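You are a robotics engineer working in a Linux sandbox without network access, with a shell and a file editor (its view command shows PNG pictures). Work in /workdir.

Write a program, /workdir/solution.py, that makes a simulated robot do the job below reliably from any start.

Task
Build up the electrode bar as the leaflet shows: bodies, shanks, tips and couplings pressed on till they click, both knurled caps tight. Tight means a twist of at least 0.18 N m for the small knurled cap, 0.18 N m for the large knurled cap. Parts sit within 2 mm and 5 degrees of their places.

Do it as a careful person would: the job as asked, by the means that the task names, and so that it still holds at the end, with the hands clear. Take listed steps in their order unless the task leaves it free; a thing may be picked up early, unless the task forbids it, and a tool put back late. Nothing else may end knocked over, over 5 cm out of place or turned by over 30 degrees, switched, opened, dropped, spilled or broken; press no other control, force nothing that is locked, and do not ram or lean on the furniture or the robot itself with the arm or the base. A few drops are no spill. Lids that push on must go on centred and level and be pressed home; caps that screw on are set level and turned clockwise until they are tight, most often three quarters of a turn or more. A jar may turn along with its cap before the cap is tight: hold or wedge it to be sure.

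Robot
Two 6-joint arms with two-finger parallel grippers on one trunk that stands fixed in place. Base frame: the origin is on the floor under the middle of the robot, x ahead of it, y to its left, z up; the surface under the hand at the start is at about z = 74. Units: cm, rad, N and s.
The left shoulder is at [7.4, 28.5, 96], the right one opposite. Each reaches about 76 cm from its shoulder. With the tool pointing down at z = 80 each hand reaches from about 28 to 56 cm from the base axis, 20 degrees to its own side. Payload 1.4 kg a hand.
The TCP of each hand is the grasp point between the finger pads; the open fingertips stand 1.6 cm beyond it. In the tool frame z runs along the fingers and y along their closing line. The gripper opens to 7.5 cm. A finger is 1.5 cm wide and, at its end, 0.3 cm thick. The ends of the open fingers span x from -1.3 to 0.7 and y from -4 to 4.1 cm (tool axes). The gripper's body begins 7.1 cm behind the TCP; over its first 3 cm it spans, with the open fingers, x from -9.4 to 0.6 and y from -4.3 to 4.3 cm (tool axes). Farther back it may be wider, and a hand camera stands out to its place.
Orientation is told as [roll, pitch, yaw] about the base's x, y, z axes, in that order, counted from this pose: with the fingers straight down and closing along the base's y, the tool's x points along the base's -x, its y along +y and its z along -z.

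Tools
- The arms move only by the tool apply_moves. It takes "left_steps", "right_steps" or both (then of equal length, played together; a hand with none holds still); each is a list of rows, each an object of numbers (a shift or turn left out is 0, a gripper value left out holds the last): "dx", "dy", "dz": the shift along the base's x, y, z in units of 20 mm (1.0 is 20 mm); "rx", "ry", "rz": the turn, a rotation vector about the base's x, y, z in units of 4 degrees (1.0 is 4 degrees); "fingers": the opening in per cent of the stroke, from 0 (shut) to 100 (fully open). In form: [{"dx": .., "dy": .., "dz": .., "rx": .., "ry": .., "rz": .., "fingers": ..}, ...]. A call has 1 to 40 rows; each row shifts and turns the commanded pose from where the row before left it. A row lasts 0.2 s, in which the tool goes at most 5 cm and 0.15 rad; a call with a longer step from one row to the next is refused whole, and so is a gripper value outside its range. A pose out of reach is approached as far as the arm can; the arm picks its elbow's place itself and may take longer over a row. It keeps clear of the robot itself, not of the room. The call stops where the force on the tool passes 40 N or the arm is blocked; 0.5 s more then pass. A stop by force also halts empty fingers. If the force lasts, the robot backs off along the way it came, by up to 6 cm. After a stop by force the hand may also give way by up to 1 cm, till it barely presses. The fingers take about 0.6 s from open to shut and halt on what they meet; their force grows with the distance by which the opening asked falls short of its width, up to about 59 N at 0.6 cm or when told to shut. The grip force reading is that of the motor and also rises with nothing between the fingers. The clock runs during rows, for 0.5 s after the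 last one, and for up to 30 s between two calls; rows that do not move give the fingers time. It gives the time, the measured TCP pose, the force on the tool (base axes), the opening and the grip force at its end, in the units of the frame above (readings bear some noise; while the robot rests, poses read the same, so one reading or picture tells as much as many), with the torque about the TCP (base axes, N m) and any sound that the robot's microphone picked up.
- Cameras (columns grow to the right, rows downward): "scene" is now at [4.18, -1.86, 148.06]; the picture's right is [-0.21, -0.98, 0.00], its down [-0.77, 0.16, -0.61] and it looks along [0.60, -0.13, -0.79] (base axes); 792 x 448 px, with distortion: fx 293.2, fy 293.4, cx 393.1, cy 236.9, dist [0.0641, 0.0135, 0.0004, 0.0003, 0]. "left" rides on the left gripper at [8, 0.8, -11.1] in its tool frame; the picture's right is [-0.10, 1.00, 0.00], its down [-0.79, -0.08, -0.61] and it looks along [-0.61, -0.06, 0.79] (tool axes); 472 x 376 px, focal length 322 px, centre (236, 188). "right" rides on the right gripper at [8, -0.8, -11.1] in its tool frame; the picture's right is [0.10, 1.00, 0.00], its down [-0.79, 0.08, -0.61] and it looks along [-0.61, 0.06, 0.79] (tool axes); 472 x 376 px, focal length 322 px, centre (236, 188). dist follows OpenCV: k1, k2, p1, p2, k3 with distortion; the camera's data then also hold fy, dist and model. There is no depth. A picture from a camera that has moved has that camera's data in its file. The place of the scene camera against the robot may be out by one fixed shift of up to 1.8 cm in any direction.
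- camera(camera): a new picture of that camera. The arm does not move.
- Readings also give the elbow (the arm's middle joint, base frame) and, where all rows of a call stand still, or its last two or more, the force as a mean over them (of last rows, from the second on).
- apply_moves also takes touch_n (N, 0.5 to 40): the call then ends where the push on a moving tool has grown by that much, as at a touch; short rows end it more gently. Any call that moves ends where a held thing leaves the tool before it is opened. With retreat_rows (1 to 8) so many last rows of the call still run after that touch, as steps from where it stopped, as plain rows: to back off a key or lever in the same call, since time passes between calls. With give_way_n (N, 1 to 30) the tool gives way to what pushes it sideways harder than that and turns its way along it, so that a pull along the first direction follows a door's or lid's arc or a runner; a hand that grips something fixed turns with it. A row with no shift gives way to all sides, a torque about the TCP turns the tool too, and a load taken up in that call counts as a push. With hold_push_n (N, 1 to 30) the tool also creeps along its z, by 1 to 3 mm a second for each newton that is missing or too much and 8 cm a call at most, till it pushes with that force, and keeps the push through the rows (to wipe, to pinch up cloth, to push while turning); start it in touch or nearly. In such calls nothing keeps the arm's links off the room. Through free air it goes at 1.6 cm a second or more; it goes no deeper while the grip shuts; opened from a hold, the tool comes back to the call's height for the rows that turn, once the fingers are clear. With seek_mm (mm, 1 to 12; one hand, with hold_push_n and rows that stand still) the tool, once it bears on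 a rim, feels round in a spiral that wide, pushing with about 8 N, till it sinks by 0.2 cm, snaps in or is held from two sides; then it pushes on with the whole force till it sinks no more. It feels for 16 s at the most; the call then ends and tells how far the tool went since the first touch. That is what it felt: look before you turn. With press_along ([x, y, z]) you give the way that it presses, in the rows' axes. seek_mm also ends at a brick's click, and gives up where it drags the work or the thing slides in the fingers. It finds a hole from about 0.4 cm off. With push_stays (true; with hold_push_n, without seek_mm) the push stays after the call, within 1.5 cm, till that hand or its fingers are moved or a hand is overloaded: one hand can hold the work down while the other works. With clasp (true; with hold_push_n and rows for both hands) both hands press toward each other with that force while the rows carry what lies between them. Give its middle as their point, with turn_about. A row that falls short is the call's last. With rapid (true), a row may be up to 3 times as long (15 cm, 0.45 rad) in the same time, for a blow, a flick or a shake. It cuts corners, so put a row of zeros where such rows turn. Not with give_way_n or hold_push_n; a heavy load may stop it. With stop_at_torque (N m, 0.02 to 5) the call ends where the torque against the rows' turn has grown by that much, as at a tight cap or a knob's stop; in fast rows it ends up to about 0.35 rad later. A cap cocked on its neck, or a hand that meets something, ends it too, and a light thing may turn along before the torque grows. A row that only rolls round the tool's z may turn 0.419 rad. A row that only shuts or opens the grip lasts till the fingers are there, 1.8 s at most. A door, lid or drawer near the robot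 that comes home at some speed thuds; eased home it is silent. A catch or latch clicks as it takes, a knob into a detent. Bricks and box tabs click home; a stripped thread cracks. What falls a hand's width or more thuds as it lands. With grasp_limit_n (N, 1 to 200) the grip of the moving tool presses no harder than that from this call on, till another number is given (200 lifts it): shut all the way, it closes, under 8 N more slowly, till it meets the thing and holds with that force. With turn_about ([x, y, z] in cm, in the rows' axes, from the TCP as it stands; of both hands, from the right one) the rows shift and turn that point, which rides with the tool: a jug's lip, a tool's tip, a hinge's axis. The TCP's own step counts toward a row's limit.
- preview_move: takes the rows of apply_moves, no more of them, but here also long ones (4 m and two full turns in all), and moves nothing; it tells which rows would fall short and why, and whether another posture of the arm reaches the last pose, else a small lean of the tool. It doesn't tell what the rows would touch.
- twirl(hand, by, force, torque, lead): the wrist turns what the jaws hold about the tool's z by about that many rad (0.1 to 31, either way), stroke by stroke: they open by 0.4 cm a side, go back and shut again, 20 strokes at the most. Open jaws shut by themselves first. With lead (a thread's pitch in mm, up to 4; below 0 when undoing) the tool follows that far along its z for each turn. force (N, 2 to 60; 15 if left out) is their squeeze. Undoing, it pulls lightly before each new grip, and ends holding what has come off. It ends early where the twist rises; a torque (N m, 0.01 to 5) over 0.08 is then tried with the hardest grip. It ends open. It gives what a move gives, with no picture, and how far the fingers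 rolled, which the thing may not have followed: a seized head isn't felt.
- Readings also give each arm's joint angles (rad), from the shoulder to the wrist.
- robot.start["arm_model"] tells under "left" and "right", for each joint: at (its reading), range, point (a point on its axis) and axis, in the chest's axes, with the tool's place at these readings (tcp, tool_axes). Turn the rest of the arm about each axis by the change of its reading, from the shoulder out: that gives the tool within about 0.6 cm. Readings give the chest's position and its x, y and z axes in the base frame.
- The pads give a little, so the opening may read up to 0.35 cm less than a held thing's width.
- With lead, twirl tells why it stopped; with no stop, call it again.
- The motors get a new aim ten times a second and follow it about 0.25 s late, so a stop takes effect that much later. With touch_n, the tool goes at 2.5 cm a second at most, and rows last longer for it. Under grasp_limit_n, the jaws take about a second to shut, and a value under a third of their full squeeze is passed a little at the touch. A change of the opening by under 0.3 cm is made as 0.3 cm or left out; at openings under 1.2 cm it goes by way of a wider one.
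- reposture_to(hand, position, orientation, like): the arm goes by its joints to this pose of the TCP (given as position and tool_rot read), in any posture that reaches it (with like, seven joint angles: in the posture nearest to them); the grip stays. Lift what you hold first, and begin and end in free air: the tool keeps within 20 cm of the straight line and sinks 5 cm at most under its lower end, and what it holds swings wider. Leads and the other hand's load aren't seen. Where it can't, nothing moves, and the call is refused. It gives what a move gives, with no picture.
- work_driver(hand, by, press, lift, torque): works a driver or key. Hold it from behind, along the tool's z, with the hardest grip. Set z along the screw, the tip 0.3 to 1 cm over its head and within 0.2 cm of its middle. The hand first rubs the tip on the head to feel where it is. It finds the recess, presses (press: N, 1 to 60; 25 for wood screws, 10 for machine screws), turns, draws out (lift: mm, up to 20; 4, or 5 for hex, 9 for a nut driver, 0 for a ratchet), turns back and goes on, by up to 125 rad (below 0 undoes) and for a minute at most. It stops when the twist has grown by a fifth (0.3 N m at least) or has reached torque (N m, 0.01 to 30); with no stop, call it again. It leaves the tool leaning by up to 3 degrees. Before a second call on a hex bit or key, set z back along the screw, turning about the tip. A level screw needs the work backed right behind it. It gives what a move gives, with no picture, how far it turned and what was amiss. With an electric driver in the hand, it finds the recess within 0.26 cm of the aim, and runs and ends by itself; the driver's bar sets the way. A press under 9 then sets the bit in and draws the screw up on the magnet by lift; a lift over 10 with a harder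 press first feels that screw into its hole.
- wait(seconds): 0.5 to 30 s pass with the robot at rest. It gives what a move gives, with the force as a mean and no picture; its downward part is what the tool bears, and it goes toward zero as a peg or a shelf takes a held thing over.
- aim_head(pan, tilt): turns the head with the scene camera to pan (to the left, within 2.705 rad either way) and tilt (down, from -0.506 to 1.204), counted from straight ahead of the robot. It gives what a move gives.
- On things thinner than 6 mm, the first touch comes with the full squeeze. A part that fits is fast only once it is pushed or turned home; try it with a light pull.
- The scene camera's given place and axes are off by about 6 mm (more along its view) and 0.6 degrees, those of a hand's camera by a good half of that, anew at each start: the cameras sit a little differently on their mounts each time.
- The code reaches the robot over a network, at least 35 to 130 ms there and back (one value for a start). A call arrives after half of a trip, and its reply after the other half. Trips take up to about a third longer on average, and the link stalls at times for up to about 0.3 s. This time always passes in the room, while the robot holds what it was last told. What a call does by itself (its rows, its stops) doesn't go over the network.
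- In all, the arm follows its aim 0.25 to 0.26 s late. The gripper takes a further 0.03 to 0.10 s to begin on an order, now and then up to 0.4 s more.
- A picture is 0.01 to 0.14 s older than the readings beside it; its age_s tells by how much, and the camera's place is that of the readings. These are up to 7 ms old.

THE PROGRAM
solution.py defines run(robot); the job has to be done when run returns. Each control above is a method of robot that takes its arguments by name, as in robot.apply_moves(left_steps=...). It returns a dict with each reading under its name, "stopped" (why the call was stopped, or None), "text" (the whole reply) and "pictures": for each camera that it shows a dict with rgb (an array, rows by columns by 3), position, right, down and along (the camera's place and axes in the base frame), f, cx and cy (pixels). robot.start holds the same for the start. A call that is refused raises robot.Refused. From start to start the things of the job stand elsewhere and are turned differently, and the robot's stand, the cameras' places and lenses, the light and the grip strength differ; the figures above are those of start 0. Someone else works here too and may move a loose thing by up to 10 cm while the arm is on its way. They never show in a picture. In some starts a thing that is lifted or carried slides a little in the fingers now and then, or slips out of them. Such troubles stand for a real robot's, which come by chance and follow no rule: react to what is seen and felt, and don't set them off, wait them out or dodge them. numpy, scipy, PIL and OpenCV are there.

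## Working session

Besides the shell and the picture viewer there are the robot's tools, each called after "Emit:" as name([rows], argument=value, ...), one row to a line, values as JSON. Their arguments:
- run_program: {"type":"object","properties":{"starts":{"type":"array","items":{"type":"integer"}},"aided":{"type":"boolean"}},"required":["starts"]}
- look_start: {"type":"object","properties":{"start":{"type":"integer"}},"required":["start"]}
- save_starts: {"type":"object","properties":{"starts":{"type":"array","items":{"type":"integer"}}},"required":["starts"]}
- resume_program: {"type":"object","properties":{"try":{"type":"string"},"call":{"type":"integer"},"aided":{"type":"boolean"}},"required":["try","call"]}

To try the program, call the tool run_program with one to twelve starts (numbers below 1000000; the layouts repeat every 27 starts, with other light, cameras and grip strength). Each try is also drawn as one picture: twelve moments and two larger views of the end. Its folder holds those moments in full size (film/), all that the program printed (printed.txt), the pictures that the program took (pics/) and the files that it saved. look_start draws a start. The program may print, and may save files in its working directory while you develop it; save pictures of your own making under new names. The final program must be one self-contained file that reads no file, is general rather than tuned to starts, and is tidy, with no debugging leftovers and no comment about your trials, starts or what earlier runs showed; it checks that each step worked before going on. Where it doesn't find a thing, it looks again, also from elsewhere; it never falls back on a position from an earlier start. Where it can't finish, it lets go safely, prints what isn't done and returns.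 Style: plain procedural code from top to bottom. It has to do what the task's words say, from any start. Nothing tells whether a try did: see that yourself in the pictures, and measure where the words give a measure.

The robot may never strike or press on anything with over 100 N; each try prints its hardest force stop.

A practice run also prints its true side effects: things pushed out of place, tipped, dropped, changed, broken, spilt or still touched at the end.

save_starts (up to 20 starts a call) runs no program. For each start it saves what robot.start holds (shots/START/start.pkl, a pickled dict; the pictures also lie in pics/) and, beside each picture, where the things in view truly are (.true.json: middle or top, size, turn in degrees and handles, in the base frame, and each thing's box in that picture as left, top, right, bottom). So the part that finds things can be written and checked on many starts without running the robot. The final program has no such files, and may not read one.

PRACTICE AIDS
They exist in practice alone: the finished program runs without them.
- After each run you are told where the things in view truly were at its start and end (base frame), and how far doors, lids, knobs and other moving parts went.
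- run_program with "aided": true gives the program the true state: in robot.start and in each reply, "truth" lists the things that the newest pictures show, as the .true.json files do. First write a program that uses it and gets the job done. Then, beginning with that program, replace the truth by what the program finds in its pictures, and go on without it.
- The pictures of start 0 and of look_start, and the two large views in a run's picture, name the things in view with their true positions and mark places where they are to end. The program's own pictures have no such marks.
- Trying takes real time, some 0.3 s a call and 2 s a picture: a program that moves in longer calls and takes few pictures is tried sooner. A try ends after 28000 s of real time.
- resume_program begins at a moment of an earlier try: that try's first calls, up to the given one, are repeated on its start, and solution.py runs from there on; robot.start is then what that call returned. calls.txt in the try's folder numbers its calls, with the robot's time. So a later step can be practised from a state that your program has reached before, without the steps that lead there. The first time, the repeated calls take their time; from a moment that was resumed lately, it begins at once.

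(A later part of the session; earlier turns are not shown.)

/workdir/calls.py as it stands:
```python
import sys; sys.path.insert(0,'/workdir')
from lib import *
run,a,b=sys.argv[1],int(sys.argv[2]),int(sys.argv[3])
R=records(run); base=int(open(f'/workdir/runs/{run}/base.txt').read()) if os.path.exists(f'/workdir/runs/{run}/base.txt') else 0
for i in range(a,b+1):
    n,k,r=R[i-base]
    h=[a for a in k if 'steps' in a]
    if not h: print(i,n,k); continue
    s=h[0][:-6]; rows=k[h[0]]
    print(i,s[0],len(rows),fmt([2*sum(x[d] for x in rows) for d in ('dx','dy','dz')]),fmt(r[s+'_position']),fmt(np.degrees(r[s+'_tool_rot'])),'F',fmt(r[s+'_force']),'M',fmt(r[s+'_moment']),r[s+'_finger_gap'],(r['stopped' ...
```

```bash
cd /workdir; cat src/p7_act.py
```

```text
# ---------------------------------------------------------------------------------------------- handling

def raised(station, height):
    return station[0] + height * UP, station[1]


def track(thing):
    """Sets a held part's pose from its hand's."""
    thing['pos'], thing['rot'] = compose(pose(holder_of(thing)), *thing['grasp'])
    return thing


def tool_for(thing, grasp, near):
    """The tool pose that holds the part by this grasp, turned round its axis as little as can be from a given one."""
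    axis = (near[1] @ grasp[1])[:, 2]
    tilt = np.cross(axis, thing['rot'][:, 2])
    rot = turn(unit(tilt) * angle_between(axis, thing['rot'][:, 2])) @ near[1]
    return thing['pos'] - rot @ grasp[0], rot


def between_fingers(tool, thing):
    """The part's pose in the tool frame, once the fingers have centred it. Taken askew, it is likely to stay so."""
    pos, rot = relative(tool, thing['pos'], thing['rot'])
    if askew((pos, rot)):
        return pos, rot
    return pos * [1, 0, 1], about(1, np.arctan2(rot[0, 2], rot[2, 2]))


def slipped_out(thing):
    return ARM[holder_of(thing)]['gap'] < 2 * thing['drums'][:, 2].min() - 0.35


def measure_held(thing, view, least=0.0):
    """Finds how a part sits in the fingers, from the picture of the hand that holds it. A shift under the least is none."""
    if slipped_out(thing):
        raise Trouble(f"the {thing['name']} has slipped out")
    tool = view['tools'][view['name']]
    track(thing)
    mask = clutter(view, thing)[0]
    if thing['colour'] != 'ceramic':
        mask &= ~arm_mask(view, 4) | grown(mask & ~arm_mask(view, 4), 6)
    both = np.kron(np.eye(2), tool[1])
    prior = both @ spread(0.25, 0.08, 0.25, 0.01, 0.05, 0.01) @ both.T

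    def fitted(start):
        guesses = [start, refine(start, view, prior, (0.4, 0.25, 0.15), mask)]
        return max((sharpen(guess, view, prior, start, 0 * mask) for guess in guesses), key=lambda guess: guess['fit'])

    found = fitted(thing)
    usual = found['fit']  #D
    if found['fit'] < 0.72 and thing['colour'] == 'copper':
        pads = tool[0] + 0.7 * tool[1][:, 2]
        for angle, slip in product((0, 0.25, -0.25, 0.5, -0.5, 0.75, -0.75), (0, 0.6, -0.6)):
            swing = turn(angle * tool[1][:, 1])
            other = fitted(dict(thing, pos=pads + swing @ (thing['pos'] + slip * thing['rot'][:, 2] - pads), rot=swing @ thing['rot']))
            if other['fit'] > max(found['fit'] + 0.16, 0.72) and (angle == 0 or abs(facing(other, view)) < 0.97):
                found = dict(other, fit=other['fit'] - 0.16)
    print('  held %.2f' % usual, fmt(change_of(thing, found)[:3] @ tool[1]), '%.1fdeg' % np.degrees(change_of(thing, found)[3:] @ tool[1][:, 1]), off_truth(found), snap(view, found), 'ANEW %.2f' % found['fit'] if found['fit'] != usual else '')  #D
    if found['fit'] > 0.7 and wrong_end(found, view):
        found = end_for_end(found)
    if found['fit'] > 0.5 and np.linalg.norm(found['pos'] - thing['pos']) >= least:
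        thing['grasp'] = relative(tool, found['pos'], found['rot'])
        if angle_between(found['rot'][:, 2], thing['rot'][:, 2]) > 0.2:
            raise Trouble(f"the {thing['name']} sits another way in the fingers")


def ahead_of_fingers(thing, view):
    """A loose part as the picture of a hand just over it shows it. The hand may be higher or lower than it is thought to be."""
    prior, options = resting_prior(thing, 0.2, 0.3), []
    for lift in (0.0, -0.5, 0.5):
        guess = dict(thing, pos=thing['pos'] + lift * UP)
        rough = refine(guess, view, prior)
        found = dict(sharpen(rough, view, prior, guess, arm_mask(view)), rough=rough['fit'])
        options.append(dict(found, merit=found['rough'] + found['fit'] - 0.35 * np.sum(change_of(thing, found)[:3] ** 2 * [1, 1, 2])))
    return max(options, key=lambda option: option['merit'])


def over_seat(thing, view, bar):
    """The part as it best fits a picture at each height at which it may stand over its seat. Till it is pressed, it may lean."""
    seat, mask, prior = seat_of(thing['name'], bar), arm_mask(view), spread(0.08, 0.08, 0.08, 0.02, 0.02, 0.1)
    leans = [np.eye(3)] + [turn(0.085 * about(2, yaw)[0]) for yaw in ALL_ROUND[::4] if thing['name'].endswith(('body', 'shank'))]
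    best = []
    for lift in np.arange(-0.3, seat['entries'][0] + 0.3, 0.3):
        sunk = max(seat['sunk'] - lift, 0.0) * (seat['sunk'] > 0)
        guesses = [dict(seat, pos=seat['pos'] + lift * UP, rot=lean @ seat['rot'], sunk=sunk, lift=lift) for lean in leans]
        found = [refine(guess, view, prior, (0.25, 0.15, 0.15), mask) if thing['colour'] == 'yellow'
                 else sharpen(guess, view, prior, guess, mask) for guess in guesses]
        best.append(max(found, key=lambda guess: guess['fit'] - 40 * (1 - guess['rot'][2, 2])))
    print('  over', fmt([guess['fit'] for guess in best[:8]]), '%.2f' % best[1]['seen'], fmt(change_of(seat, best[1])[:3]), off_truth(thing), snap(view, best[1]))  #D
    return best, np.array([guess['fit'] * (guess['seen'] > 0.3) for guess in best])


def take(thing, hold):
    """Shuts a hand on a part, after a last look at it from between the fingers."""
    hand, arm = hold['hand'], ARM[hold['hand']]
    park(OTHER[hand])
    map_bench()
    travel(hand, *backed(*hold['tool'], BACK_OFF), hold['gap'])
    reach(hand, *backed(*hold['tool'], BACK_OFF), 0.3)
    view = photograph(hand)
    if thing['state'] == 'loose':
        found = ahead_of_fingers(thing, view)
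        print('  take %.2f %.2f' % (found['rough'], found['fit']), fmt(change_of(thing, found)[:3]), off_truth(found), snap(view, found))  #D
        hidden = behind_blocks(skin_of(thing), view['pos']).mean() > 0.5
        found, there = (thing, True) if hidden else (found, found['rough'] > 0.4 and found['merit'] > 1.0)
    else:
        bar = local_bar(view)
        found = dict(thing)
        found['pos'], found['rot'] = compose(bar, *relative(WORLD['bar'], thing['pos'], thing['rot']))
        there = thing['state'] != 'set' or over_seat(thing, view, bar)[1][:5].max() > 0.5
    if not there:
        thing['examined'] = False
        raise Trouble(f"the {thing['name']} isn't between the fingers")
    tool = tool_for(found, hold['grasp']['pose'], hold['tool'])
    rough, width = np.isnan(hold['grasp']['slant']), hold['grasp']['width']
    on_bench = rough and hand_room(*hold['tool'], width)[1] < 0.15
    reach(hand, *backed(*tool, 1.5), 0.2, step=1.0)
    reach(hand, *raised(tool, 0.4 * on_bench), 0.16, step=0.4, height=0.7)
    if on_bench:
        show(hand, 'over', tool)  #D
        must(bear_down(hand, tool, 2.0))
        show(hand, 'down', tool)  #D
    grasp = between_fingers(pose(hand), found)
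    must(stay(hand, 1, 0.0, grasp_limit_n=20 if askew(grasp) else 200))
    show(hand, 'shut %.2f' % width, tool)  #D
    if not (2 * thing['drums'][:, 2].min() if rough else width) - 0.3 < arm['gap'] < width + 0.3 + rough:
        thing.update(examined=False, upset=True, state='lost' if arm['gap'] < 0.3 else thing['state'])
        back_away(hand, max(hold['gap'], arm['gap'] + 0.9))
        raise Trouble(f"the fingers didn't close on the {thing['name']}")
    thing['grasp'] = grasp
    arm.update(held=thing['name'], bearing=grasp[0] + grasp[1] @ thing['middle'])


def loosen(hand, gap, push=0.0):
    """Eases off to a light push and opens the fingers."""
    arm = ARM[hand]
    arm.update(weight=-push, trim=np.zeros(6))
    eased = command_for(hand, arm['q'])
    play(hand, straight(arm['command'], eased, 1.0) + [eased])
    stay(hand, 1, gap)
    arm['weight'] = 0.0


def back_away(hand, gap, push=0.0):
    """Lets go and draws the fingers back."""
    ARM[hand]['held'] = None
    loosen(hand, gap, push)
    move(hand, *backed(*pose(hand), BACK_OFF), step=1.0)


def pick(thing, hold):
    hand = hold['hand']
    take(thing, hold)
    height = lift_of(thing)
    thing.update(state='held', sunk=0.0)
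    ARM[hand]['weight'] = weight_of(thing)
    must(move(hand, *raised(pose(hand), height), step=0.8, pause=2))
    measure_held(thing, photograph(hand))


def slide(thing, hold):
    """Pushes a lying part along the bench with the shut fingers."""
    hand, (pos, rot) = hold['hand'], hold['tool']
    park(OTHER[hand])
    map_bench()
    travel(hand, *backed(pos, rot, BACK_OFF), 0.0)
    reach(hand, pos, rot, 0.2, step=0.5, height=1.0)
    show(hand, 'behind', (pos, rot))  #D
    thing.update(pos=thing['pos'] + hold['shift'] - 1.5 * unit(hold['shift']), examined=False)
    must(move(hand, pos + hold['shift'], rot, step=0.3, pause=2))
    show(hand, 'slid', (pos + hold['shift'], rot))  #D
    must(move(hand, *backed(pos + hold['shift'] - unit(hold['shift']), rot, 1.0), step=0.5))
    must(move(hand, *backed(*pose(hand), BACK_OFF), step=1.0))


def set_down(thing, hold, place):
    """Puts a held part on the bench, to be taken anew."""
    hand = hold['hand']
    travel(hand, *raised(hold['tool'], 2))
    reach(hand, *raised(hold['tool'], 2), 0.3)
    measure_held(thing, photograph(hand))
    tool = tool_for(place, thing['grasp'], hold['tool'])
    reach(hand, *raised(tool, 0.7), 0.2, step=0.8)
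    must(move(hand, *raised(tool, -0.5), step=0.3, pause=1))
    show(hand, 'down', tool)  #D
    middle = middle_of(track(thing))
    thing.update(placed(thing, np.r_[middle[:2], middle_of(place)[2]], place['rot']), state='loose', examined=False)
    thing['upset'] |= askew(thing['grasp']) or stands(thing)
    back_away(hand, hold['gap'])


def put_aside(thing):
    """Puts a held part on a free place, if its hand gets to one."""
    map_bench()
    places, costs = free_places(thing)
    table = holds(holder_of(thing), places, [present_grasp(thing)], 2)
    costs = costs + table['cost'][:, 0].min(1)
    if np.isfinite(costs.min()):
        set_down(thing, hold_in(table, costs.argmin(), 0), places[costs.argmin()])
        thing['upset'] = True


def local_bar(view):
    """The bar's pose as a hand's picture shows it. Near this posture it cancels what the arm's model misses."""
    mask = arm_mask(view, 4)
    for thing in THINGS.values():
        if thing['state'] != 'lost' and thing['name'] != 'leaflet':
            mask |= grown(paint(np.zeros_like(mask), view, pieces_of(track(thing) if holder_of(thing) else thing)), 4)
    camera = sight_bar(view, mask)
    if camera is None:
        print('  no sighting')  #D
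        return WORLD['bar']
    calibrate()
    place_view(view)
    pos, rot = compose((view['pos'], view['rot']), *inverted(camera['pos'], camera['rot']))
    lengthwise = (pos - WORLD['bar'][0]) @ rot[:, 1]
    trust = 1 / (1 + (camera['doubt'] / 0.4) ** 2 + (lengthwise / 0.4) ** 4)
    return pos - (1 - trust) * lengthwise * rot[:, 1], rot


CAP_PITCH, CAP_TURNS, TIGHT = 0.15, 2.4, 0.3
OFFSETS = np.stack(np.meshgrid(*[np.linspace(-0.8, 0.8, 41)] * 2, [0.0]), -1)[:, :, 0]


def bear_down(hand, station, force, farthest=np.inf):
    """Pushes straight down with about this force, at a pose in which the held part is stopped. The command may go so far beyond it."""
    arm = ARM[hand]
    weight, arm['weight'] = arm['weight'], -force
    path = straight(arm['command'], command_for(hand, readings_for(hand, *station)), 0.7)
    arm['weight'] = weight
    path = path[:1] + [command for command in path[1:] if np.linalg.norm(command[0] - station[0]) < farthest]
    return play(hand, path + path[-1:] * 4)


def snug(thing):
    return thing['name'].endswith(('tip', 'coupling'))


def peck(thing, hold, seat, entry):
    """Lowers a held part from just over a rim. Gives where it lands and how high over its seat. A snug one needs a push to start."""
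    hand = hold['hand']
    tool = tool_for(seat, thing['grasp'], hold['tool'])
    reach(hand, *raised(tool, entry + 0.55), 0.09, thing['grasp'][0], 0.3)
    before = track(thing)['pos'] - seat['pos']  #D
    must(move(hand, *raised(tool, max(entry - 1.0, -0.3)), step=0.2, pause=1))
    landing = track(thing)['pos']
    for force in (6, 11) if snug(thing) else ():
        must(bear_down(hand, pose(hand), force, 8.5))
    print('  peck', entry, fmt((seat['pos'] - seat_of(thing['name'])['pos'])[:2]), 'from', fmt(before), 'to', fmt(track(thing)['pos'] - seat['pos']), 'F', fmt(ARM[hand]['force']))  #D
    return landing, track(thing)['pos'][2] - seat['pos'][2]


def draw_up(thing, seat, entry):
    """Lifts a held part straight off a rim, and looks whether it has shifted in the fingers."""
    hand = holder_of(thing)
    ARM[hand]['trim'] = np.zeros(6)
    must(move(hand, *raised(pose(hand), max(entry + 0.6 - (track(thing)['pos'] - seat['pos'])[2], 0.4)), step=0.4, pause=1))
    measure_held(thing, photograph(hand), 0.13)


def feel_for(thing, hold, seat, entry):
    """Tries a held part on a rim till it goes in, each time where the opening is now most likely. Gives the seat as found."""
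    ahead = unit(np.cross(hold['tool'][1][:, 1], UP))
    limit = entry - 0.45
    if snug(thing):
        limit = peck(thing, hold, dict(seat, pos=seat['pos'] + 0.6 * np.cross(UP, ahead)), entry)[1] - 0.28
        draw_up(thing, seat, entry)
    belief = (1 + ((OFFSETS ** 2).sum(-1) - 0.4 * (OFFSETS @ ahead) ** 2) / 0.25 ** 2) ** -2.5
    for _ in range(30):
        likely = np.unravel_index(cv2.GaussianBlur(belief, (0, 0), 2.5).argmax(), belief.shape)
        aim = dict(seat, pos=seat['pos'] + OFFSETS[likely])
        landing, height = peck(thing, hold, aim, entry)
        if height < limit or clicks_owed() < 0:
            return aim
        for miss, share in ((landing, 0.8), (aim['pos'], 0.4)):
            belief *= 1 - share * np.exp(-((seat['pos'] + OFFSETS - miss)[..., :2] ** 2).sum(-1) / 0.16 ** 2)
        draw_up(thing, seat, entry)
    thing['misfits'] += 1
    draw_up(thing, seat, seat['entries'][0] + 0.7)
    raise Trouble(f"the {thing['name']} doesn't go in")


def insert(thing, hold):
    """Lowers a held part into or onto its place. It is let go there unless it can be pressed home in this hold."""
    hand = hold['hand']
    _, _, entries, fastening = STEPS[thing['name']]
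    travel(hand, *raised(hold['tool'], entries[0] + 1.3))
    reach(hand, *raised(hold['tool'], entries[0] + 1.3), 0.3)
    view = photograph(hand)
    seat = seat_of(thing['name'], local_bar(view))
    print('  seat', fmt(seat['pos'] - seat_of(thing['name'])['pos']), fmt(np.degrees(seat['rot'][:2, 2])))  #D
    measure_held(thing, view)
    for entry in entries:
        seat = feel_for(thing, hold, seat, entry)
    if not snug(thing) and 'tube' not in thing['name']:
        must(move(hand, *raised(tool_for(seat, thing['grasp'], hold['tool']), -0.5), step=0.4, pause=1))
    print('  in', fmt(track(thing)['pos'] - seat['pos']), 'F', fmt(ARM[hand]['force']))  #D
    thing.update(seat_of(thing['name']), state='set')
    if fastening != 'press' or lever(*pose(hand)) > 8:
        back_away(hand, hold['gap'])
        photograph(hand)  #D
        print('  left', off_truth(thing))  #D


def check(thing):
    """Looks whether a part that was let go is right down in its place. If it stands higher, it is to be taken again."""
    hand, views, fits = WORLD['aim'][0], [], []
    map_bench()
    for _ in range(4):
        views.append(look(hand, np.vstack(pieces_of(thing))[::7] + 0.5 * UP, 17, views) if views else photograph(hand))
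        found, fit = over_seat(thing, views[-1], local_bar(views[-1]))
        fits.append(fit)
        lifts = np.array([guess['lift'] for guess in found]) - 0.3 * snug(thing)
        lead = np.sum(fits, 0)[lifts < 0.4].max() - np.sum(fits, 0)[lifts > 0.8].max()
        if np.max(fits, 0)[lifts < 0.4].max() > 0.72 and lead > 0.08:
            return
    if np.max(fits) < 0.68:
        thing.update(state='lost', upset=True)
    elif lead < -0.3:
        thing.update(found[np.sum(fits, 0).argmax()], state='stuck')
    if thing['state'] != 'set':
        raise Trouble(f"the {thing['name']} isn't down in its place")


def clicks_owed():
    return sum(THINGS[name]['state'] == 'mounted' and step[3] == 'press' for name, step in STEPS.items()) - WORLD['clicks']


def push_home(thing):
    """Pushes a part straight down, harder and harder, till no click is missing."""
    if not holder_of(thing):
        take(thing, pressing_hold(thing))
    hand = holder_of(thing)
    station = pose(hand)
    r0 = ARM[hand]['read'][0]; print('  lever %.1f reach %.1f' % (lever(*station), np.linalg.norm(station[0][:2] - [6, 30 * SIDE[hand]])))  #D
    for force in (10, 15, 19, 23, 27, 30, 33, 36):
        if clicks_owed() < 0:
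            break
        reply = bear_down(hand, station, force)
        print('  press', force, fmt(ARM[hand]['force']), fmt(reply[hand + '_moment']), 'moved', fmt(ARM[hand]['read'][0] - r0))  #D
        if reply['stopped'] or np.linalg.norm(ARM[hand]['force']) > 35:
            break
    ARM[hand]['q'] = readings_for(hand, *station)
    back_away(hand, 2 * grip_drum(thing)[2] + 1.2, 2.0)
    photograph(hand)  #D
    print('  left', off_truth(thing))  #D


def press(thing):
    """Presses a part on till it clicks, and others again if one has popped loose. At a second failure it is taken off."""
    if holder_of(thing) or clicks_owed() >= 0:
        push_home(thing)
    tops = {step[0]: THINGS[name] for name, step in STEPS.items() if THINGS[name]['state'] == 'mounted' and step[3]}
    tops.pop(STEPS[thing['name']][0], None)
    for top in sorted(tops.values(), key=lambda top: np.linalg.norm(top['pos'] - thing['pos'])):
        if WORLD['popped'] and clicks_owed() >= 0 and thing['presses']:
            push_home(top)
    if clicks_owed() >= 0:
        thing['presses'] += 1
        if thing['presses'] % 2 == 0:
            thing['state'] = 'stuck'
        raise Trouble(f"the {thing['name']} didn't click")
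    WORLD['popped'] = False
    if 'tip' in thing['name']: square_up(thing)  #D


def advance(thing):
    """Does the next thing that a part needs."""
    if thing['state'] == 'lost':
        find_again(thing)
    elif thing['state'] == 'set':
        for step in {'press': [press], 'screw': [check, screw], None: [check]}[STEPS[thing['name']][3]]:
            step(thing)
        thing['state'] = 'mounted'
    elif thing['state'] == 'loose' and not thing['examined']:
        examine(thing)
    else:
        leg = plan(thing, seat_of(thing['name']), holder_of(thing))
        print('  plan', described(leg))  #D
        if np.isinf(leg['cost']):
            raise Trouble(f"there is no way to bring the {thing['name']} to its place")
        if 'shift' in leg['pick']:
            slide(thing, leg['pick'])
        elif thing['state'] != 'held':
            pick(thing, leg['pick'])
        elif leg['place'] is None:
            insert(thing, leg['drop'])
        else:
            set_down(thing, leg['drop'], leg['place'])


def recover(thing):
    """After a step that failed: finds out whether a held part is still there, and gets the hand clear.

    A part that twice didn't go in is put down, to be looked at and taken anew.
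    """
    hand = holder_of(thing)
    if hand and slipped_out(thing):
        track(thing).update(state='lost', upset=True)
        ARM[hand].update(held=None, weight=0.0)
    elif hand and thing['state'] == 'held':
        move(hand, *raised(pose(hand), 1.5), step=0.8, pause=2)
        measure_held(thing, photograph(hand))
        if thing['misfits'] > 1:
            thing['misfits'] = 0
            put_aside(thing)
    for hand, arm in ARM.items():
        if arm['held'] and THINGS[arm['held']]['state'] != 'held':
            back_away(hand, arm['gap'] + 1.2)
    if thing['state'] == 'set' and STEPS[thing['name']][3] == 'press':
        check(thing)


def mount(thing):
    """Sees a part through to its place. What goes wrong is tried again in another way, but not for ever."""
    step, troubles = advance, []
    for _ in range(70):
        try:
            if thing['state'] == 'set': save(thing['name'] + ' set')  #D
            step(thing)
            step = advance
        except Trouble as trouble:
            print('  TROUBLE', trouble, WORLD['robot'].n)  #D
            WORLD['failed'].append(WORLD['aim'])
            step, troubles = recover, troubles + [trouble]
        if thing['state'] == 'mounted':
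            return
        if len(troubles) > 8:
            raise troubles[-1]
    raise Trouble(f"the {thing['name']} doesn't get to its place")


def screw(thing):
    """Turns a cap clockwise, stroke by stroke. Where the twist rises, it goes on by small steps till the cap is tight.

    A cap that binds too soon sits cocked. It is undone, to be set on anew.
    """
    hold, stroke = turning_hold(thing)
    print('  turning', hold['hand'], np.degrees(hold['grasp']['slant']), hold['grasp']['level'], hold['cost'], np.degrees(stroke))  #D
    take(thing, hold)
    hand, arm = hold['hand'], ARM[hold['hand']]
    pos, rot = pose(hand)
    axis = pos + rot @ arm['bearing']
    angles = np.arange(0, stroke, 0.05)
    twist = 0.0
    for _ in range(int(5 * 2 * np.pi / stroke)):
        arc = [(axis + spin @ (pos - axis), spin @ rot) for spin in about(2, -angles)]
        arm['weight'] = -4.0
        commands = [command_for(hand, readings_for(hand, *station)) for station in arc]
        play(hand, commands[:1])
        if play(hand, commands[::2] + commands[-1:], stop_at_torque=TIGHT)['stopped']:
            done = int(-turn_vector(pose(hand)[1] @ rot.T)[2] / 0.05)
            for command in commands[done + 1:done + 11]:
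                twist = max(twist, play(hand, [command] * 3)[hand + '_moment'][2])
                print('    twist', twist, fmt(arm['force']))  #D
                if twist > 1.4 * TIGHT:
                    break
        turned = -turn_vector(pose(hand)[1] @ rot.T)[2]
        thing['turned'] += turned
        print('  stroke %.0f %.0f' % (np.degrees(turned), np.degrees(thing['turned'])), fmt(arm['force']), '%.2f' % (pose(hand)[0] - pos)[2])  #D
        if twist > 1.15 * TIGHT:
            break
        loosen(hand, hold['gap'])
        follow(hand, arc[int(turned / 0.05)::-3])
        pos = pos - CAP_PITCH * turned / (2 * np.pi) * UP
        reach(hand, pos, rot, 0.15)
        must(stay(hand, 1, 0.0))
    if twist > TIGHT and thing['turned'] < CAP_TURNS * 2 * np.pi:
        for _ in range(int(thing['turned'] / stroke) + 2):
            loosen(hand, hold['gap'])
            must(follow(hand, arc[::2], pause=1))
            must(stay(hand, 1, 0.0))
            must(follow(hand, arc[::-2]))
            arc = [raised(station, CAP_PITCH * stroke / (2 * np.pi)) for station in arc]
        thing.update(state='stuck', turned=0.0)
    back_away(hand, hold['gap'])
    photograph(hand)  #D
    print('  left', off_truth(thing))  #D
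    if twist < TIGHT or thing['state'] == 'stuck':
        raise Trouble(f"the {thing['name']} doesn't get tight")


# ---------------------------------------------------------------------------------------------- the job

def clear_away(hand):
    """Puts what a hand still holds on the bench, and takes the hand out of the way."""
    thing = THINGS.get(ARM[hand]['held'])
    map_bench()
    if thing and thing['state'] == 'held' and not slipped_out(thing):
        put_aside(thing)
        if holder_of(thing):
            move(hand, *raised(pose(hand), TABLE - skin_of(track(thing))[:, 2].min()), step=0.4, touch_n=5)
    if ARM[hand]['held']:
        back_away(hand, ARM[hand]['gap'] + 1.2)
    park(hand)


def run(robot):
    wake(robot)
    try:
        survey()
        report(); save('survey')  #D
        for name in STEPS:
            print('==', name, 't', robot.t)  #D
            mount(THINGS[name])
            save(name)  #D
    except (Trouble, robot.Refused) as trouble:
        print('Stopped:', trouble)
    for hand in ARM if 'heights' in WORLD else ():
        try:
            clear_away(hand)
        except (Trouble, robot.Refused) as trouble:
            print(f"The {hand} hand isn't parked:", trouble)
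    undone = [name for name in STEPS if THINGS[name]['state'] != 'mounted']
    print('Not done: ' + ', '.join(undone) if undone else 'The electrode bar is built.')
    final()  #D
```

```bash
cd /workdir; python3 calls.py 048_start57 938 983 | cut -c1-330
```

```text
938 camera {'camera': 'right'}
939 r 18 (-25.8 -41.9 12.3) (20.3 -46.5 100.0) (0.29 3.61 -28.9) F (0.90 0.30 -0.40) M (0.02 -0.03 -0.06) 3.26 
940 r 2 (0.00 0.00 0.00) (20.3 -46.5 100.0) (0.29 3.61 -28.9) F (0.80 -0.20 -0.20) M (0.00 -0.01 -0.01) 3.26 
941 r 1 (0.09 0.29 -0.04) (20.4 -46.5 99.9) (0.40 3.61 -28.5) F (-0.90 -1.30 -0.60) M (-0.02 0.00 0.01) 3.26 
942 l 21 (27.7 -52.9 -9.9) (53.4 -4.26 93.8) (-19.1 6.19 68.6) F (-11.4 6.60 -7.20) M (-0.78 -1.35 0.00) 3.31 
943 l 2 (0.00 0.00 0.00) (54.1 -4.81 93.9) (-21.2 6.47 68.3) F (-9.40 5.40 -8.10) M (-0.91 -1.52 -0.07) 3.31 
944 l 8 (-6.10 2.00 -3.44) (50.0 -2.81 90.0) (-8.59 4.98 70.1) F (8.50 -4.90 -2.50) M (-0.56 -0.99 -0.02) 3.31 
945 l 3 (-2.40 -0.45 0.00) (48.2 -2.71 90.3) (-5.67 5.21 70.8) F (2.50 -2.50 -1.70) M (-0.45 -0.83 -0.03) 3.31 
946 l 5 (-0.95 -0.58 -0.81) (47.0 -2.99 89.1) (-2.81 5.50 71.4) F (-13.3 8.50 -5.60) M (-0.52 -0.98 0.06) 3.31 
947 l 10 (0.41 0.70 -0.44) (47.5 -2.60 88.5) (-2.98 4.70 71.2) F (-1.70 1.30 -2.60) M (-0.62 -0.89 0.02) 3.31 
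948 l 13 (-0.13 -0.25 0.04) (47.5 -2.71 88.3) (-2.69 5.10 71.7) F (-2.20 1.00 -4.50) M (-0.55 -0.92 0.00) 3.31 
949 l 14 (-0.02 0.07 -0.05) (47.5 -2.62 88.4) (-2.92 4.70 71.3) F (-3.50 2.50 -6.50) M (-0.63 -0.98 0.06) 3.31 
950 l 13 (-0.03 -0.10 0.04) (47.3 -2.42 88.1) (-2.01 4.58 71.8) F (-0.50 0.40 -2.00) M (-0.47 -0.78 0.04) 3.31 
951 camera {'camera': 'left'}
952 l 2 (-0.18 -0.47 -1.91) (46.9 -2.49 87.6) (-1.49 4.64 71.8) F (6.10 -3.20 2.20) M (-0.09 -0.13 -0.04) 3.34 
953 l 10 (-0.10 0.10 -0.04) (46.9 -2.44 87.6) (-1.32 4.18 72.0) F (10.3 -5.40 0.70) M (-0.10 -0.18 -0.05) 3.36 
954 l 10 (-0.12 -0.14 0.04) (46.9 -2.45 87.5) (-1.20 4.41 72.0) F (-1.30 1.30 -0.50) M (-0.08 -0.11 0.00) 3.36 
955 l 10 (-0.06 -0.05 0.01) (46.9 -2.40 87.4) (-1.43 4.30 71.8) F (1.80 0.90 -0.20) M (-0.02 -0.09 0.02) 3.36 
956 l 11 (-0.06 -0.05 0.01) (46.9 -2.43 87.5) (-1.32 4.18 71.7) F (-0.50 1.70 -1.10) M (-0.07 -0.16 0.06) 3.36 
957 l 10 (-0.06 -0.06 0.01) (46.9 -2.50 87.5) (-1.32 4.18 71.4) F (5.80 -2.80 0.70) M (-0.08 -0.06 -0.03) 3.36 
958 l 5 (-0.12 -0.02 -1.71) (46.9 -2.52 86.2) (-1.60 4.41 71.3) F (5.20 -2.40 2.00) M (-0.07 -0.18 0.05) 3.34 
959 l 9 (0.05 -0.11 0.24) (46.9 -2.52 86.1) (-1.20 4.41 71.4) F (-1.00 1.90 -1.30) M (-0.07 -0.11 0.01) 3.36 
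960 l 10 (0.14 -0.16 0.02) (46.9 -2.54 86.1) (-1.38 4.41 71.4) F (2.90 -0.10 -0.20) M (-0.04 -0.09 0.04) 3.34 
961 l 10 (-0.01 -0.06 0.01) (46.9 -2.57 86.1) (-1.38 4.41 71.4) F (6.20 -2.40 0.70) M (-0.03 -0.02 -0.01) 3.34 
962 l 9 (0.01 -0.07 0.01) (46.9 -2.58 86.1) (-1.49 4.41 71.3) F (12.8 -6.50 2.90) M (0.10 -0.04 -0.01) 3.34 
963 l 9 (-0.00 -0.05 0.01) (46.9 -2.55 86.1) (-1.49 4.07 71.1) F (1.30 0.00 -0.30) M (-0.03 -0.11 0.00) 3.36 
964 l 1 (0.00 0.00 0.00) (47.4 -2.80 86.1) (-3.04 4.07 71.3) F (0.20 2.80 0.50) M (-0.16 -0.12 0.01) 1.87 
965 l 11 (-0.55 2.74 -3.82) (47.5 -2.42 85.7) (-3.50 4.13 72.7) F (3.50 -3.50 8.30) M (0.13 -0.02 -0.03) 1.87 
966 l 8 (-0.64 0.81 -1.96) (47.5 -2.39 85.5) (-3.44 4.07 73.1) F (4.20 -3.50 12.6) M (0.11 -0.05 -0.06) 1.87 
967 l 7 (-0.56 0.68 -1.52) (47.5 -2.41 85.3) (-3.32 4.13 73.3) F (0.10 0.00 14.9) M (0.07 -0.07 -0.02) 1.87 
968 l 7 (-0.60 0.71 -1.48) (47.6 -2.43 84.9) (-3.09 4.13 73.5) F (-1.00 -0.80 18.2) M (0.19 0.04 -0.03) 1.87 
969 l 7 (-0.64 0.73 -1.44) (47.6 -2.52 84.8) (-2.81 4.13 73.6) F (-0.40 -0.90 23.9) M (0.19 0.08 -0.07) 1.87 
970 l 6 (-0.50 0.57 -1.05) (47.5 -2.48 84.3) (-2.52 4.01 73.7) F (2.80 -2.60 26.0) M (0.37 0.21 -0.07) 1.87 
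971 l 6 (-0.52 0.58 -1.02) (47.9 -2.75 85.6) (-4.13 5.39 74.1) F (-4.30 3.00 1.60) M (0.03 0.00 -0.04) 1.87 stopped in row 4 (left hand): 
972 l 2 (-0.63 0.31 -0.37) (47.9 -2.82 85.8) (-3.90 3.90 72.1) F (0.30 -1.10 2.00) M (0.00 0.09 0.09) 1.87 
973 l 1 (0.00 0.00 0.00) (47.6 -2.42 84.7) (-2.29 2.92 72.1) F (-2.50 3.40 1.20) M (-0.04 0.08 0.02) 3.17 
974 l 4 (0.17 -0.41 2.68) (48.7 -3.33 86.4) (-4.70 2.29 71.9) F (-11.1 6.70 -3.50) M (-0.31 -0.47 0.01) 3.17 
975 camera {'camera': 'left'}
976 camera {'camera': 'left'}
977 l 2 (1.07 -0.65 0.06) (49.3 -4.41 86.4) (-8.02 2.23 65.0) F (-11.5 8.90 0.00) M (-1.04 -1.63 0.03) 3.29 stopped in row 2 (left hand): 
978 l 2 (-0.22 -0.12 1.53) (48.8 -4.25 86.2) (-7.68 1.60 61.1) F (7.50 -4.80 4.50) M (-0.23 -0.34 -0.09) 3.22 stopped in row 2 (left hand): 
979 l 2 (-0.21 -0.13 1.54) (48.0 -4.52 84.0) (-8.59 3.38 39.9) F (-18.3 16.3 8.90) M (-1.86 -3.26 0.19) 3.6 stopped in row 2 (left hand): 
980 l 2 (-0.13 0.35 2.19) (48.1 -4.18 85.7) (-8.02 2.52 43.9) F (-1.60 1.50 -5.00) M (0.00 0.08 -0.06) 3.72 
981 l 2 (-0.25 0.30 1.42) (46.9 -3.31 85.6) (-3.50 2.18 47.9) F (-2.10 2.30 -5.10) M (0.05 0.17 0.03) 3.72 stopped in row 2 (left hand): 
982 camera {'camera': 'left'}
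983 l 2 (-0.32 0.19 2.12) (48.1 -4.12 91.8) (-11.5 0.97 47.7) F (0.60 0.40 0.90) M (-0.06 -0.08 -0.01) 3.72 
```

```bash
cd /workdir; cat src/p1_base.py
```

```text
"""Builds up the electrode bar: bodies, bushes, pins, caps, tubes, shanks, tips and couplings.

Lengths are in cm and angles in rad. A pose is a pair (position, rotation matrix) in the base frame.
"""
from contextlib import suppress
from itertools import product

import cv2
import numpy as np
from scipy.spatial import ConvexHull
from scipy.spatial.transform import Rotation

# ---------------------------------------------------------------------------------------------- the robot

SIDE = {'left': 1.0, 'right': -1.0}
OTHER = {'left': 'right', 'right': 'left'}
UP = np.array([0.0, 0.0, 1.0])
TOOL_DOWN = np.diag([-1.0, 1.0, -1.0])
JOINT_LOW = np.array([-2.583, -1.535, 0.035, -1.535, 0.035, -2.059])
JOINT_HIGH = np.array([3.019, 2.059, 3.054, 1.535, 3.106, 2.059])
JOINT_PLAY = np.radians([0.13, 0.0, 0.0, 0.0, 0.06, 0.04])
JOINT_LAG = np.radians([0.14, 0.42, 0.25, 0.15, 0.28, 0.22])
JOINT_DOUBT = np.radians([0.6, 1.1, 1.5, 1.1, 0.7, 0.8])
JOINT_STIFFNESS = np.array([80.0, 80.0, 80.0, 10.0, 10.0, 10.0])
UPPER_ARM, FOREARM, WRIST, FOREARM_BEND = 26.4, 25.22, 7.38, 0.2402
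WRIST_TO_TCP = np.array([4.35, 0.0, 16.67])
STROKE = 7.5
TABLE = 74.0

WORLD = {}      # the robot, the bar, the furniture and the parts, as they are known now
ARM = {}        # for each hand: readings, command, calibration and what it holds


class Trouble(Exception):
    """A step didn't work; the caller may try it again."""


def unit(v):
    return v / np.maximum(np.linalg.norm(v, axis=-1, keepdims=True), 1e-9)


def turn(v):
    return Rotation.from_rotvec(v).as_matrix()


def turn_vector(m):
    return Rotation.from_matrix(m).as_rotvec()


def about(axis, angle):
    """Rotation matrices about a coordinate axis, for one angle or an array of them."""
    angle = np.asarray(angle, float)
    i, j = (axis + 1) % 3, (axis + 2) % 3
    m = np.zeros(angle.shape + (3, 3))
    m[..., axis, axis] = 1
    m[..., i, i] = m[..., j, j] = np.cos(angle)
    m[..., j, i] = np.sin(angle)
    m[..., i, j] = -np.sin(angle)
    return m


def nearest_rotation(m):
    u, _, v = np.linalg.svd(m)
    return u @ v


def axis_frame(axis):
    """A rotation whose z is the given axis."""
    x = unit(np.cross(UP if abs(axis[2]) < 0.9 else [0, 1.0, 0], axis))
    return np.array([x, np.cross(axis, x), axis]).T


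def angle_between(a, b):
    return np.arccos(np.clip(np.dot(a, b), -1, 1))


def tool_rotation(yaw, lean=0.0, roll=0.0):
    """Fingers down, turned by yaw, with the closing line tilted by roll, and leaning away from the camera's side."""
    return about(2, yaw) @ about(0, roll) @ about(1, -np.asarray(lean)) @ TOOL_DOWN


def chain(hand, q):
    """The tool's pose, and a point and the axis of each joint."""
    s = SIDE[hand]
    plane = about(2, -s * q[0])
    base = np.array([6, 30 * s, 96.0])
    shoulder = base + 2 * plane[:, 0]
    elbow = shoulder + UPPER_ARM * (plane @ about(1, q[1]))[:, 2]
    wrist = elbow + FOREARM * (plane @ about(1, q[1] + q[2] - FOREARM_BEND))[:, 2]
    link = plane @ about(1, q[1] + q[2] + q[3])
    centre = wrist + WRIST * link[:, 2]
    rot = link @ about(0, -s * (q[4] - np.pi / 2)) @ about(2, -s * q[5])
    points = np.array([base, shoulder, elbow, wrist, centre, centre])
    axes = np.array([-s * UP, plane[:, 1], plane[:, 1], plane[:, 1], -s * link[:, 0], -s * rot[:, 2]])
    return centre + rot @ WRIST_TO_TCP, rot, points, axes


def forward(hand, q):
    return chain(hand, q)[:2]


def inverse(hand, pos, rot):
    """Joint angles for one pose or an array of poses. Out of reach, the elbow is straight."""
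    s = SIDE[hand]
    d = pos - rot @ WRIST_TO_TCP - [6, 30 * s, 96.0]
    swing = np.arctan2(d[..., 1], d[..., 0])
    m = about(2, -swing) @ rot
    pitch = np.arctan2(m[..., 0, 2], m[..., 2, 2]) % (2 * np.pi)
    side = -np.arcsin(np.clip(m[..., 1, 2], -1, 1))
    m = about(0, -side) @ about(1, -pitch) @ m
    roll = np.arctan2(m[..., 1, 0], m[..., 0, 0])
    x = np.hypot(d[..., 0], d[..., 1]) - 2 - WRIST * np.sin(pitch)
    z = d[..., 2] - WRIST * np.cos(pitch)
    span = np.hypot(x, z)
    bend = np.arccos(np.clip((span ** 2 - UPPER_ARM ** 2 - FOREARM ** 2) / (2 * UPPER_ARM * FOREARM), -1, 1))
    lift = np.arctan2(x, z) - np.arctan2(FOREARM * np.sin(bend), UPPER_ARM + FOREARM * np.cos(bend))
    elbow = bend + FOREARM_BEND
    return np.stack(np.broadcast_arrays(-s * swing, lift, elbow, pitch - lift - elbow, np.pi / 2 - s * side, -s * roll), -1)


def sag(q):
    """How far the hand's weight turns the wrist beyond its reading."""
    return np.multiply.outer(np.tanh(3 * np.sin(q[..., 1:4].sum(-1))), [0, 0, 0, 0.0055, 0, 0])


def true_chain(hand, q):
    """The chain as it truly stands at these readings."""
    q = q + ARM[hand]['offset']
    pos, rot, points, axes = chain(hand, q + sag(q))
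    shift, tilt = ARM[hand]['base']
    return shift + tilt @ pos, tilt @ rot, shift + points @ tilt.T, axes @ tilt.T


def readings_for(hand, pos, rot):
    """The joint readings at which the tool is truly at this pose."""
    shift, tilt = ARM[hand]['base']
    q = inverse(hand, (pos - shift) @ tilt, tilt.T @ rot)
    return q - sag(q - sag(q)) - ARM[hand]['offset']


def ease(hand, pos, rot):
    """How well the arm reaches a pose: below 0 not at all, from 1 on with room to spare."""
    q = readings_for(hand, pos, rot)
    room = np.minimum(q - JOINT_LOW, JOINT_HIGH - q)
    room[..., 4] -= 0.25
    room[..., 2] = np.minimum(q[..., 2] - FOREARM_BEND - 0.2, 2.85 - q[..., 2]) / 2
    eye = pos + rot @ ARM[hand]['mount'][0]
    from_trunk = np.hypot(eye[..., 0] - 6, np.maximum(np.abs(eye[..., 1]) - 30, 0)) - 13.6
    return np.min([(room.min(-1) - 0.05) / 0.2, from_trunk, motor_room(hand, pos, rot, q)], axis=0)


# ---------------------------------------------------------------------------------------------- moving

def note(reply):
    """Keeps the readings of a reply, and counts the fits that click home or pop loose."""
    heard = str(reply.get('heard'))
    WORLD['clicks'] += heard.count('snap') - heard.count('pop')
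    WORLD['popped'] |= 'pop' in heard
    for hand, arm in ARM.items():
        if hand + '_position' not in reply:
            continue
        rot = Rotation.from_euler('xyz', reply[hand + '_tool_rot']).as_matrix() @ TOOL_DOWN
        arm['read'] = (np.array(reply[hand + '_position'], float), rot)
        q = inverse(hand, *arm['read'])
        arm['slack'] = np.clip(arm['slack'] - (q - arm.get('q', q)), -JOINT_PLAY, JOINT_PLAY)
        arm['q'] = q
        arm['gap'] = reply[hand + '_finger_gap']
        arm['force'] = np.array(reply[hand + '_force'], float)
    return reply


def pose(hand):
    """Where the tool truly is."""
    arm = ARM[hand]
    return true_chain(hand, arm['q'] + arm['slack'])[:2]


def command_for(hand, q):
    """The command under which the soft joints come to these readings, with the weight that the hand bears."""
    pos, rot, points, axes = true_chain(hand, q)
    levers = np.cross(axes, pos + rot @ ARM[hand]['bearing'] - points)[:, 2] / 100
    return forward(hand, q + levers * ARM[hand]['weight'] / JOINT_STIFFNESS)


def straight(start, end, step):
    """The poses along a straight line."""
    spin = turn_vector(end[1] @ start[1].T)
    count = int(max(np.linalg.norm(end[0] - start[0]) / step, np.linalg.norm(spin) / 0.145)) + 1
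    return [(start[0] + t * (end[0] - start[0]), turn(t * spin) @ start[1]) for t in np.arange(1, count + 1) / count]


def jointwise(hand, q0, q1):
    """The commands along an even movement of the joints. A part is carried gently."""
    fine = [forward(hand, q0 + t * (q1 - q0)) for t in np.linspace(0, 1, 9)]
    pace = 1.1 if ARM[hand]['held'] else 4.2
    longest = max(max(np.linalg.norm(a[0] - b[0]) / pace, np.linalg.norm(turn_vector(a[1] @ b[1].T)) / 0.135)
                  for a, b in zip(fine, fine[1:]))
    count = int(8 * longest) + 1
    return [command_for(hand, q0 + t * (q1 - q0)) for t in np.arange(1, count + 1) / count]


def play(hand, path, gap=None, **options):
    """Leads a hand's command along a path. After a stop the command is where the hand is."""
    arm, rows = ARM[hand], []
    for station in path:
        for pos, rot in straight(arm['command'], station, 4.8):
            step = np.r_[(pos - arm['command'][0]) / 2, np.degrees(turn_vector(rot @ arm['command'][1].T)) / 4]
            rows.append(dict(zip(('dx', 'dy', 'dz', 'rx', 'ry', 'rz'), step.tolist())))
            if gap is not None:
                rows[-1]['fingers'] = float(np.clip(100 * gap / STROKE, 0, 100))
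            arm['command'] = (pos, rot)
    for first in range(0, len(rows), 40):
        reply = note(WORLD['robot'].apply_moves(**{hand + '_steps': rows[first:first + 40]}, **options))
        if reply['stopped'] or 'out of reach' in reply['text']:
            arm['command'] = arm['read']
            break
    return reply


def must(reply):
    if reply['stopped']:
        raise Trouble(reply['stopped'])


def follow(hand, poses, gap=None, pause=0, **options):
    """Leads the tool through poses nearby, pushing each joint by as much as its friction makes it lag."""
    arm = ARM[hand]
    angles = np.array([readings_for(hand, *station) for station in poses])
    way = angles[-1] - arm['q'] - arm['slack']
    extra = arm['trim'] + (JOINT_LAG + JOINT_PLAY) * np.clip(2 * way / JOINT_LAG, -1, 1)
    path = [command_for(hand, q + extra) for q in angles]
    return play(hand, path + path[-1:] * pause, gap, **options)


def move(hand, pos, rot, gap=None, step=2.0, pause=0, **options):
    return follow(hand, straight(pose(hand), (pos, rot), step), gap, pause, **options)


def reach(hand, pos, rot, tolerance, point=np.zeros(3), step=2.0, height=0.4):
    """Moves to a pose nearby, and corrects till a point of the tool is there. Its height matters by the given share."""
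    arm = ARM[hand]
    for _ in range(6):
        must(move(hand, pos, rot, step=step, pause=1))
        now, step = pose(hand), 0.15
        if np.linalg.norm((now[0] - pos + (now[1] - rot) @ point) * [1, 1, height]) < tolerance:
            break
        arm['trim'] = np.clip(arm['trim'] + 0.4 * (readings_for(hand, pos, rot) - arm['q'] - arm['slack']), -0.03, 0.03)


def arrive(hand, q, lag):
    """Makes sure that a hand in free air has come to these readings. If not, its command isn't what it was thought to be."""
    arm = ARM[hand]
    if (np.abs(q - lag - arm['q']) > JOINT_DOUBT).any():
        before = np.degrees(q - lag - arm['q'])  #D
        stay(hand)
        if (np.abs(q - lag - arm['q']) > JOINT_DOUBT).any():
            print('  resync', hand[0], fmt(before), fmt(np.degrees(q - lag - arm['q'])), 'bend %.0f' % np.degrees(q[2] - FOREARM_BEND), WORLD['robot'].n)  #D
            arm['command'] = command_for(hand, arm['q'] + lag)
            must(play(hand, straight(arm['command'], command_for(hand, q), 1.0)))


def stay(hand, rows=2, gap=None, **options):
    return play(hand, [ARM[hand]['command']] * rows, gap, **options)
```

```bash
cd /workdir; cat lib.py | head -80; cat calls.py
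```

```text
# offline helpers: load the sources and replay logs
import glob, pickle, json, os, sys
import numpy as np, cv2
np.set_printoptions(precision=2, suppress=True, linewidth=200)
for _f in sorted(glob.glob('/workdir/src/p*.py')):
    exec(compile(open(_f).read(), _f, 'exec'))
def records(run):
    out = []
    with open(f'/workdir/runs/{run}/log.pkl', 'rb') as f:
        while True:
            try: out.append(pickle.load(f))
            except EOFError: return out
def reset(start):
    ARM.clear(); WORLD.clear(); WORLD['clicks'] = 0; WORLD['popped'] = False
    for hand in SIDE:
        ARM[hand] = dict(offset=np.zeros(6), base=(np.zeros(3), np.eye(3)), slack=np.zeros(6), mount=nominal_mount(hand), sightings=[], calibrated=False, held=None)
    note(start)
    for hand in SIDE: ARM[hand]['command'] = ARM[hand]['read']
def layout(n):
    things = {}
    for f in glob.glob(f'/workdir/shots/{n}/pics/*.true.json'):
        for t in json.load(open(f))['things']: things[(t['name'], tuple(t['centre']))] = t
    return list(things.values())
def montage(tiles, cols, path):
    H = max(t.shape[0] for t in tiles); W = max(t.shape[1] for t in tiles)
    tiles = [np.pad(np.clip(t, 0, 255).astype(np.uint8), ((0, H - t.shape[0]), (0, W - t.shape[1]), (0, 0))) for t in tiles]
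    while len(tiles) % cols: tiles.append(tiles[0] * 0)
    cv2.imwrite(path, np.vstack([np.hstack(tiles[i:i + cols]) for i in range(0, len(tiles), cols)])[..., ::-1])
def replay_survey(run, hands=('right', 'left')):
    R = records(run); reset(R[0][2]); views = []
    for hand in SIDE: fit_mount(hand, [make_view(hand, R[0][2]['pictures'][hand])])
    for i, (name, k, r) in enumerate(R[1:], 1):
        note(r)
        if name != 'camera': continue
        v = make_view(k['camera'], r['pictures'][k['camera']]); v['n'] = i; v['raw'] = r['pictures'][k['camera']]['rgb']; views.append(v)
        if v['name'] == 'scene': find_bar(v); continue
        if v['name'] not in hands: continue
        own = [u for u in views if u['name'] == v['name']]
        if len(own) <= 4:
            sight_bar(v, arm_mask(v, 6)); calibrate()
            if len(own) == 4: fit_mount(v['name'], own); ARM[v['name']]['calibrated'] = True; calibrate()
    for v in views: place_view(v)
    return views
def part_axis(t):
    a, b = np.radians(t['yaw']), np.radians(t['tilt'])
    return np.array([-np.cos(a) * np.sin(b), -np.sin(a) * np.sin(b), np.cos(b)])
def fresh_things():
    THINGS.clear()
    for name, shape in SHAPES.items(): THINGS[name] = dict(shape, name=name, state='lost', pos=np.zeros(3), rot=np.eye(3), sunk=0.0)
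def short_name(n):
    w = n.split()
    return 'tip' if w[-1] == 'tip' else w[0] + ' ' + w[-1]
def drawn(view, things=None, k=1):
    im = cv2.resize(np.clip(view.get('raw', view['image']), 0, 255).astype(np.uint8), None, fx=k, fy=k, interpolation=cv2.INTER_CUBIC)
    for t in things if things is not None else THINGS.values():
        if t['state'] == 'lost' or not in_picture(view, middle_of(t), 5): continue
        px = (outline(view, t)[1] + .5) * k - .5
        for p in px: cv2.circle(im, (int(round(p[0])), int(round(p[1]))), 0, (255, 0, 255), 1)
    return im if view['name'] == 'scene' else np.ascontiguousarray(im[::-1, ::-1])
def compare(truth):
    for t in THINGS.values():
        c = [u for u in truth if short_name(u['name']) == short_name(t['name'])]
        if t['state'] == 'lost': print(f"{t['name']:14s} LOST", [u['centre'] for u in c]); continue
        m = middle_of(t); u = min(c, key=lambda u: np.linalg.norm(u['centre'] - m)) if c else None
        print(f"{t['name']:14s} {m} fit {t['fit']:.2f} seen {t['seen']:.2f} axis {t['rot'][:,2]}", '' if u is None else f"err {m - u['centre']} dir {t['rot'][:,2] @ part_axis(u):.2f}")
def replay006(n, skip=1):
    L = pickle.load(open(f'/workdir/runs/006_start{n}/log.pkl', 'rb')); S = pickle.load(open(f'/workdir/shots/{n}/start.pkl', 'rb'))
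    reset(S); views = []
    WORLD['bar'] = (np.array([46.8, -12, 74.]), about(2, -0.03))
    for d in L:
        note(d['r'])
        v = make_view(d['cam'], d['pic']); v['raw'] = d['pic']['rgb']; views.append(v)
    views = [v for v in views if v['name'] != 'scene']
    for h in SIDE: fit_mount(h, [v for v in views if v['name'] == h][::3])
    for v in views[::skip]:
        place_view(v); c = sight_bar(v, arm_mask(v, 6)); v['cam'] = c; calibrate()
        if len(ARM[v['name']]['sightings']) >= 4: ARM[v['name']]['calibrated'] = True
    for v in views: place_view(v)
    return views
def true_thing(t):
import sys; sys.path.insert(0,'/workdir')
from lib import *
run,a,b=sys.argv[1],int(sys.argv[2]),int(sys.argv[3])
R=records(run); base=int(open(f'/workdir/runs/{run}/base.txt').read()) if os.path.exists(f'/workdir/runs/{run}/base.txt') else 0
for i in range(a,b+1):
    n,k,r=R[i-base]
    h=[a for a in k if 'steps' in a]
    if not h: print(i,n,k); continue
    s=h[0][:-6]; rows=k[h[0]]
    print(i,s[0],len(rows),fmt([2*sum(x[d] for x in rows) for d in ('dx','dy','dz')]),fmt(r[s+'_position']),fmt(np.degrees(r[s+'_tool_rot'])),'F',fmt(r[s+'_force']),'M',fmt(r[s+'_moment']),r[s+'_finger_gap'],(r['stopped'] or '')[:30])
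```

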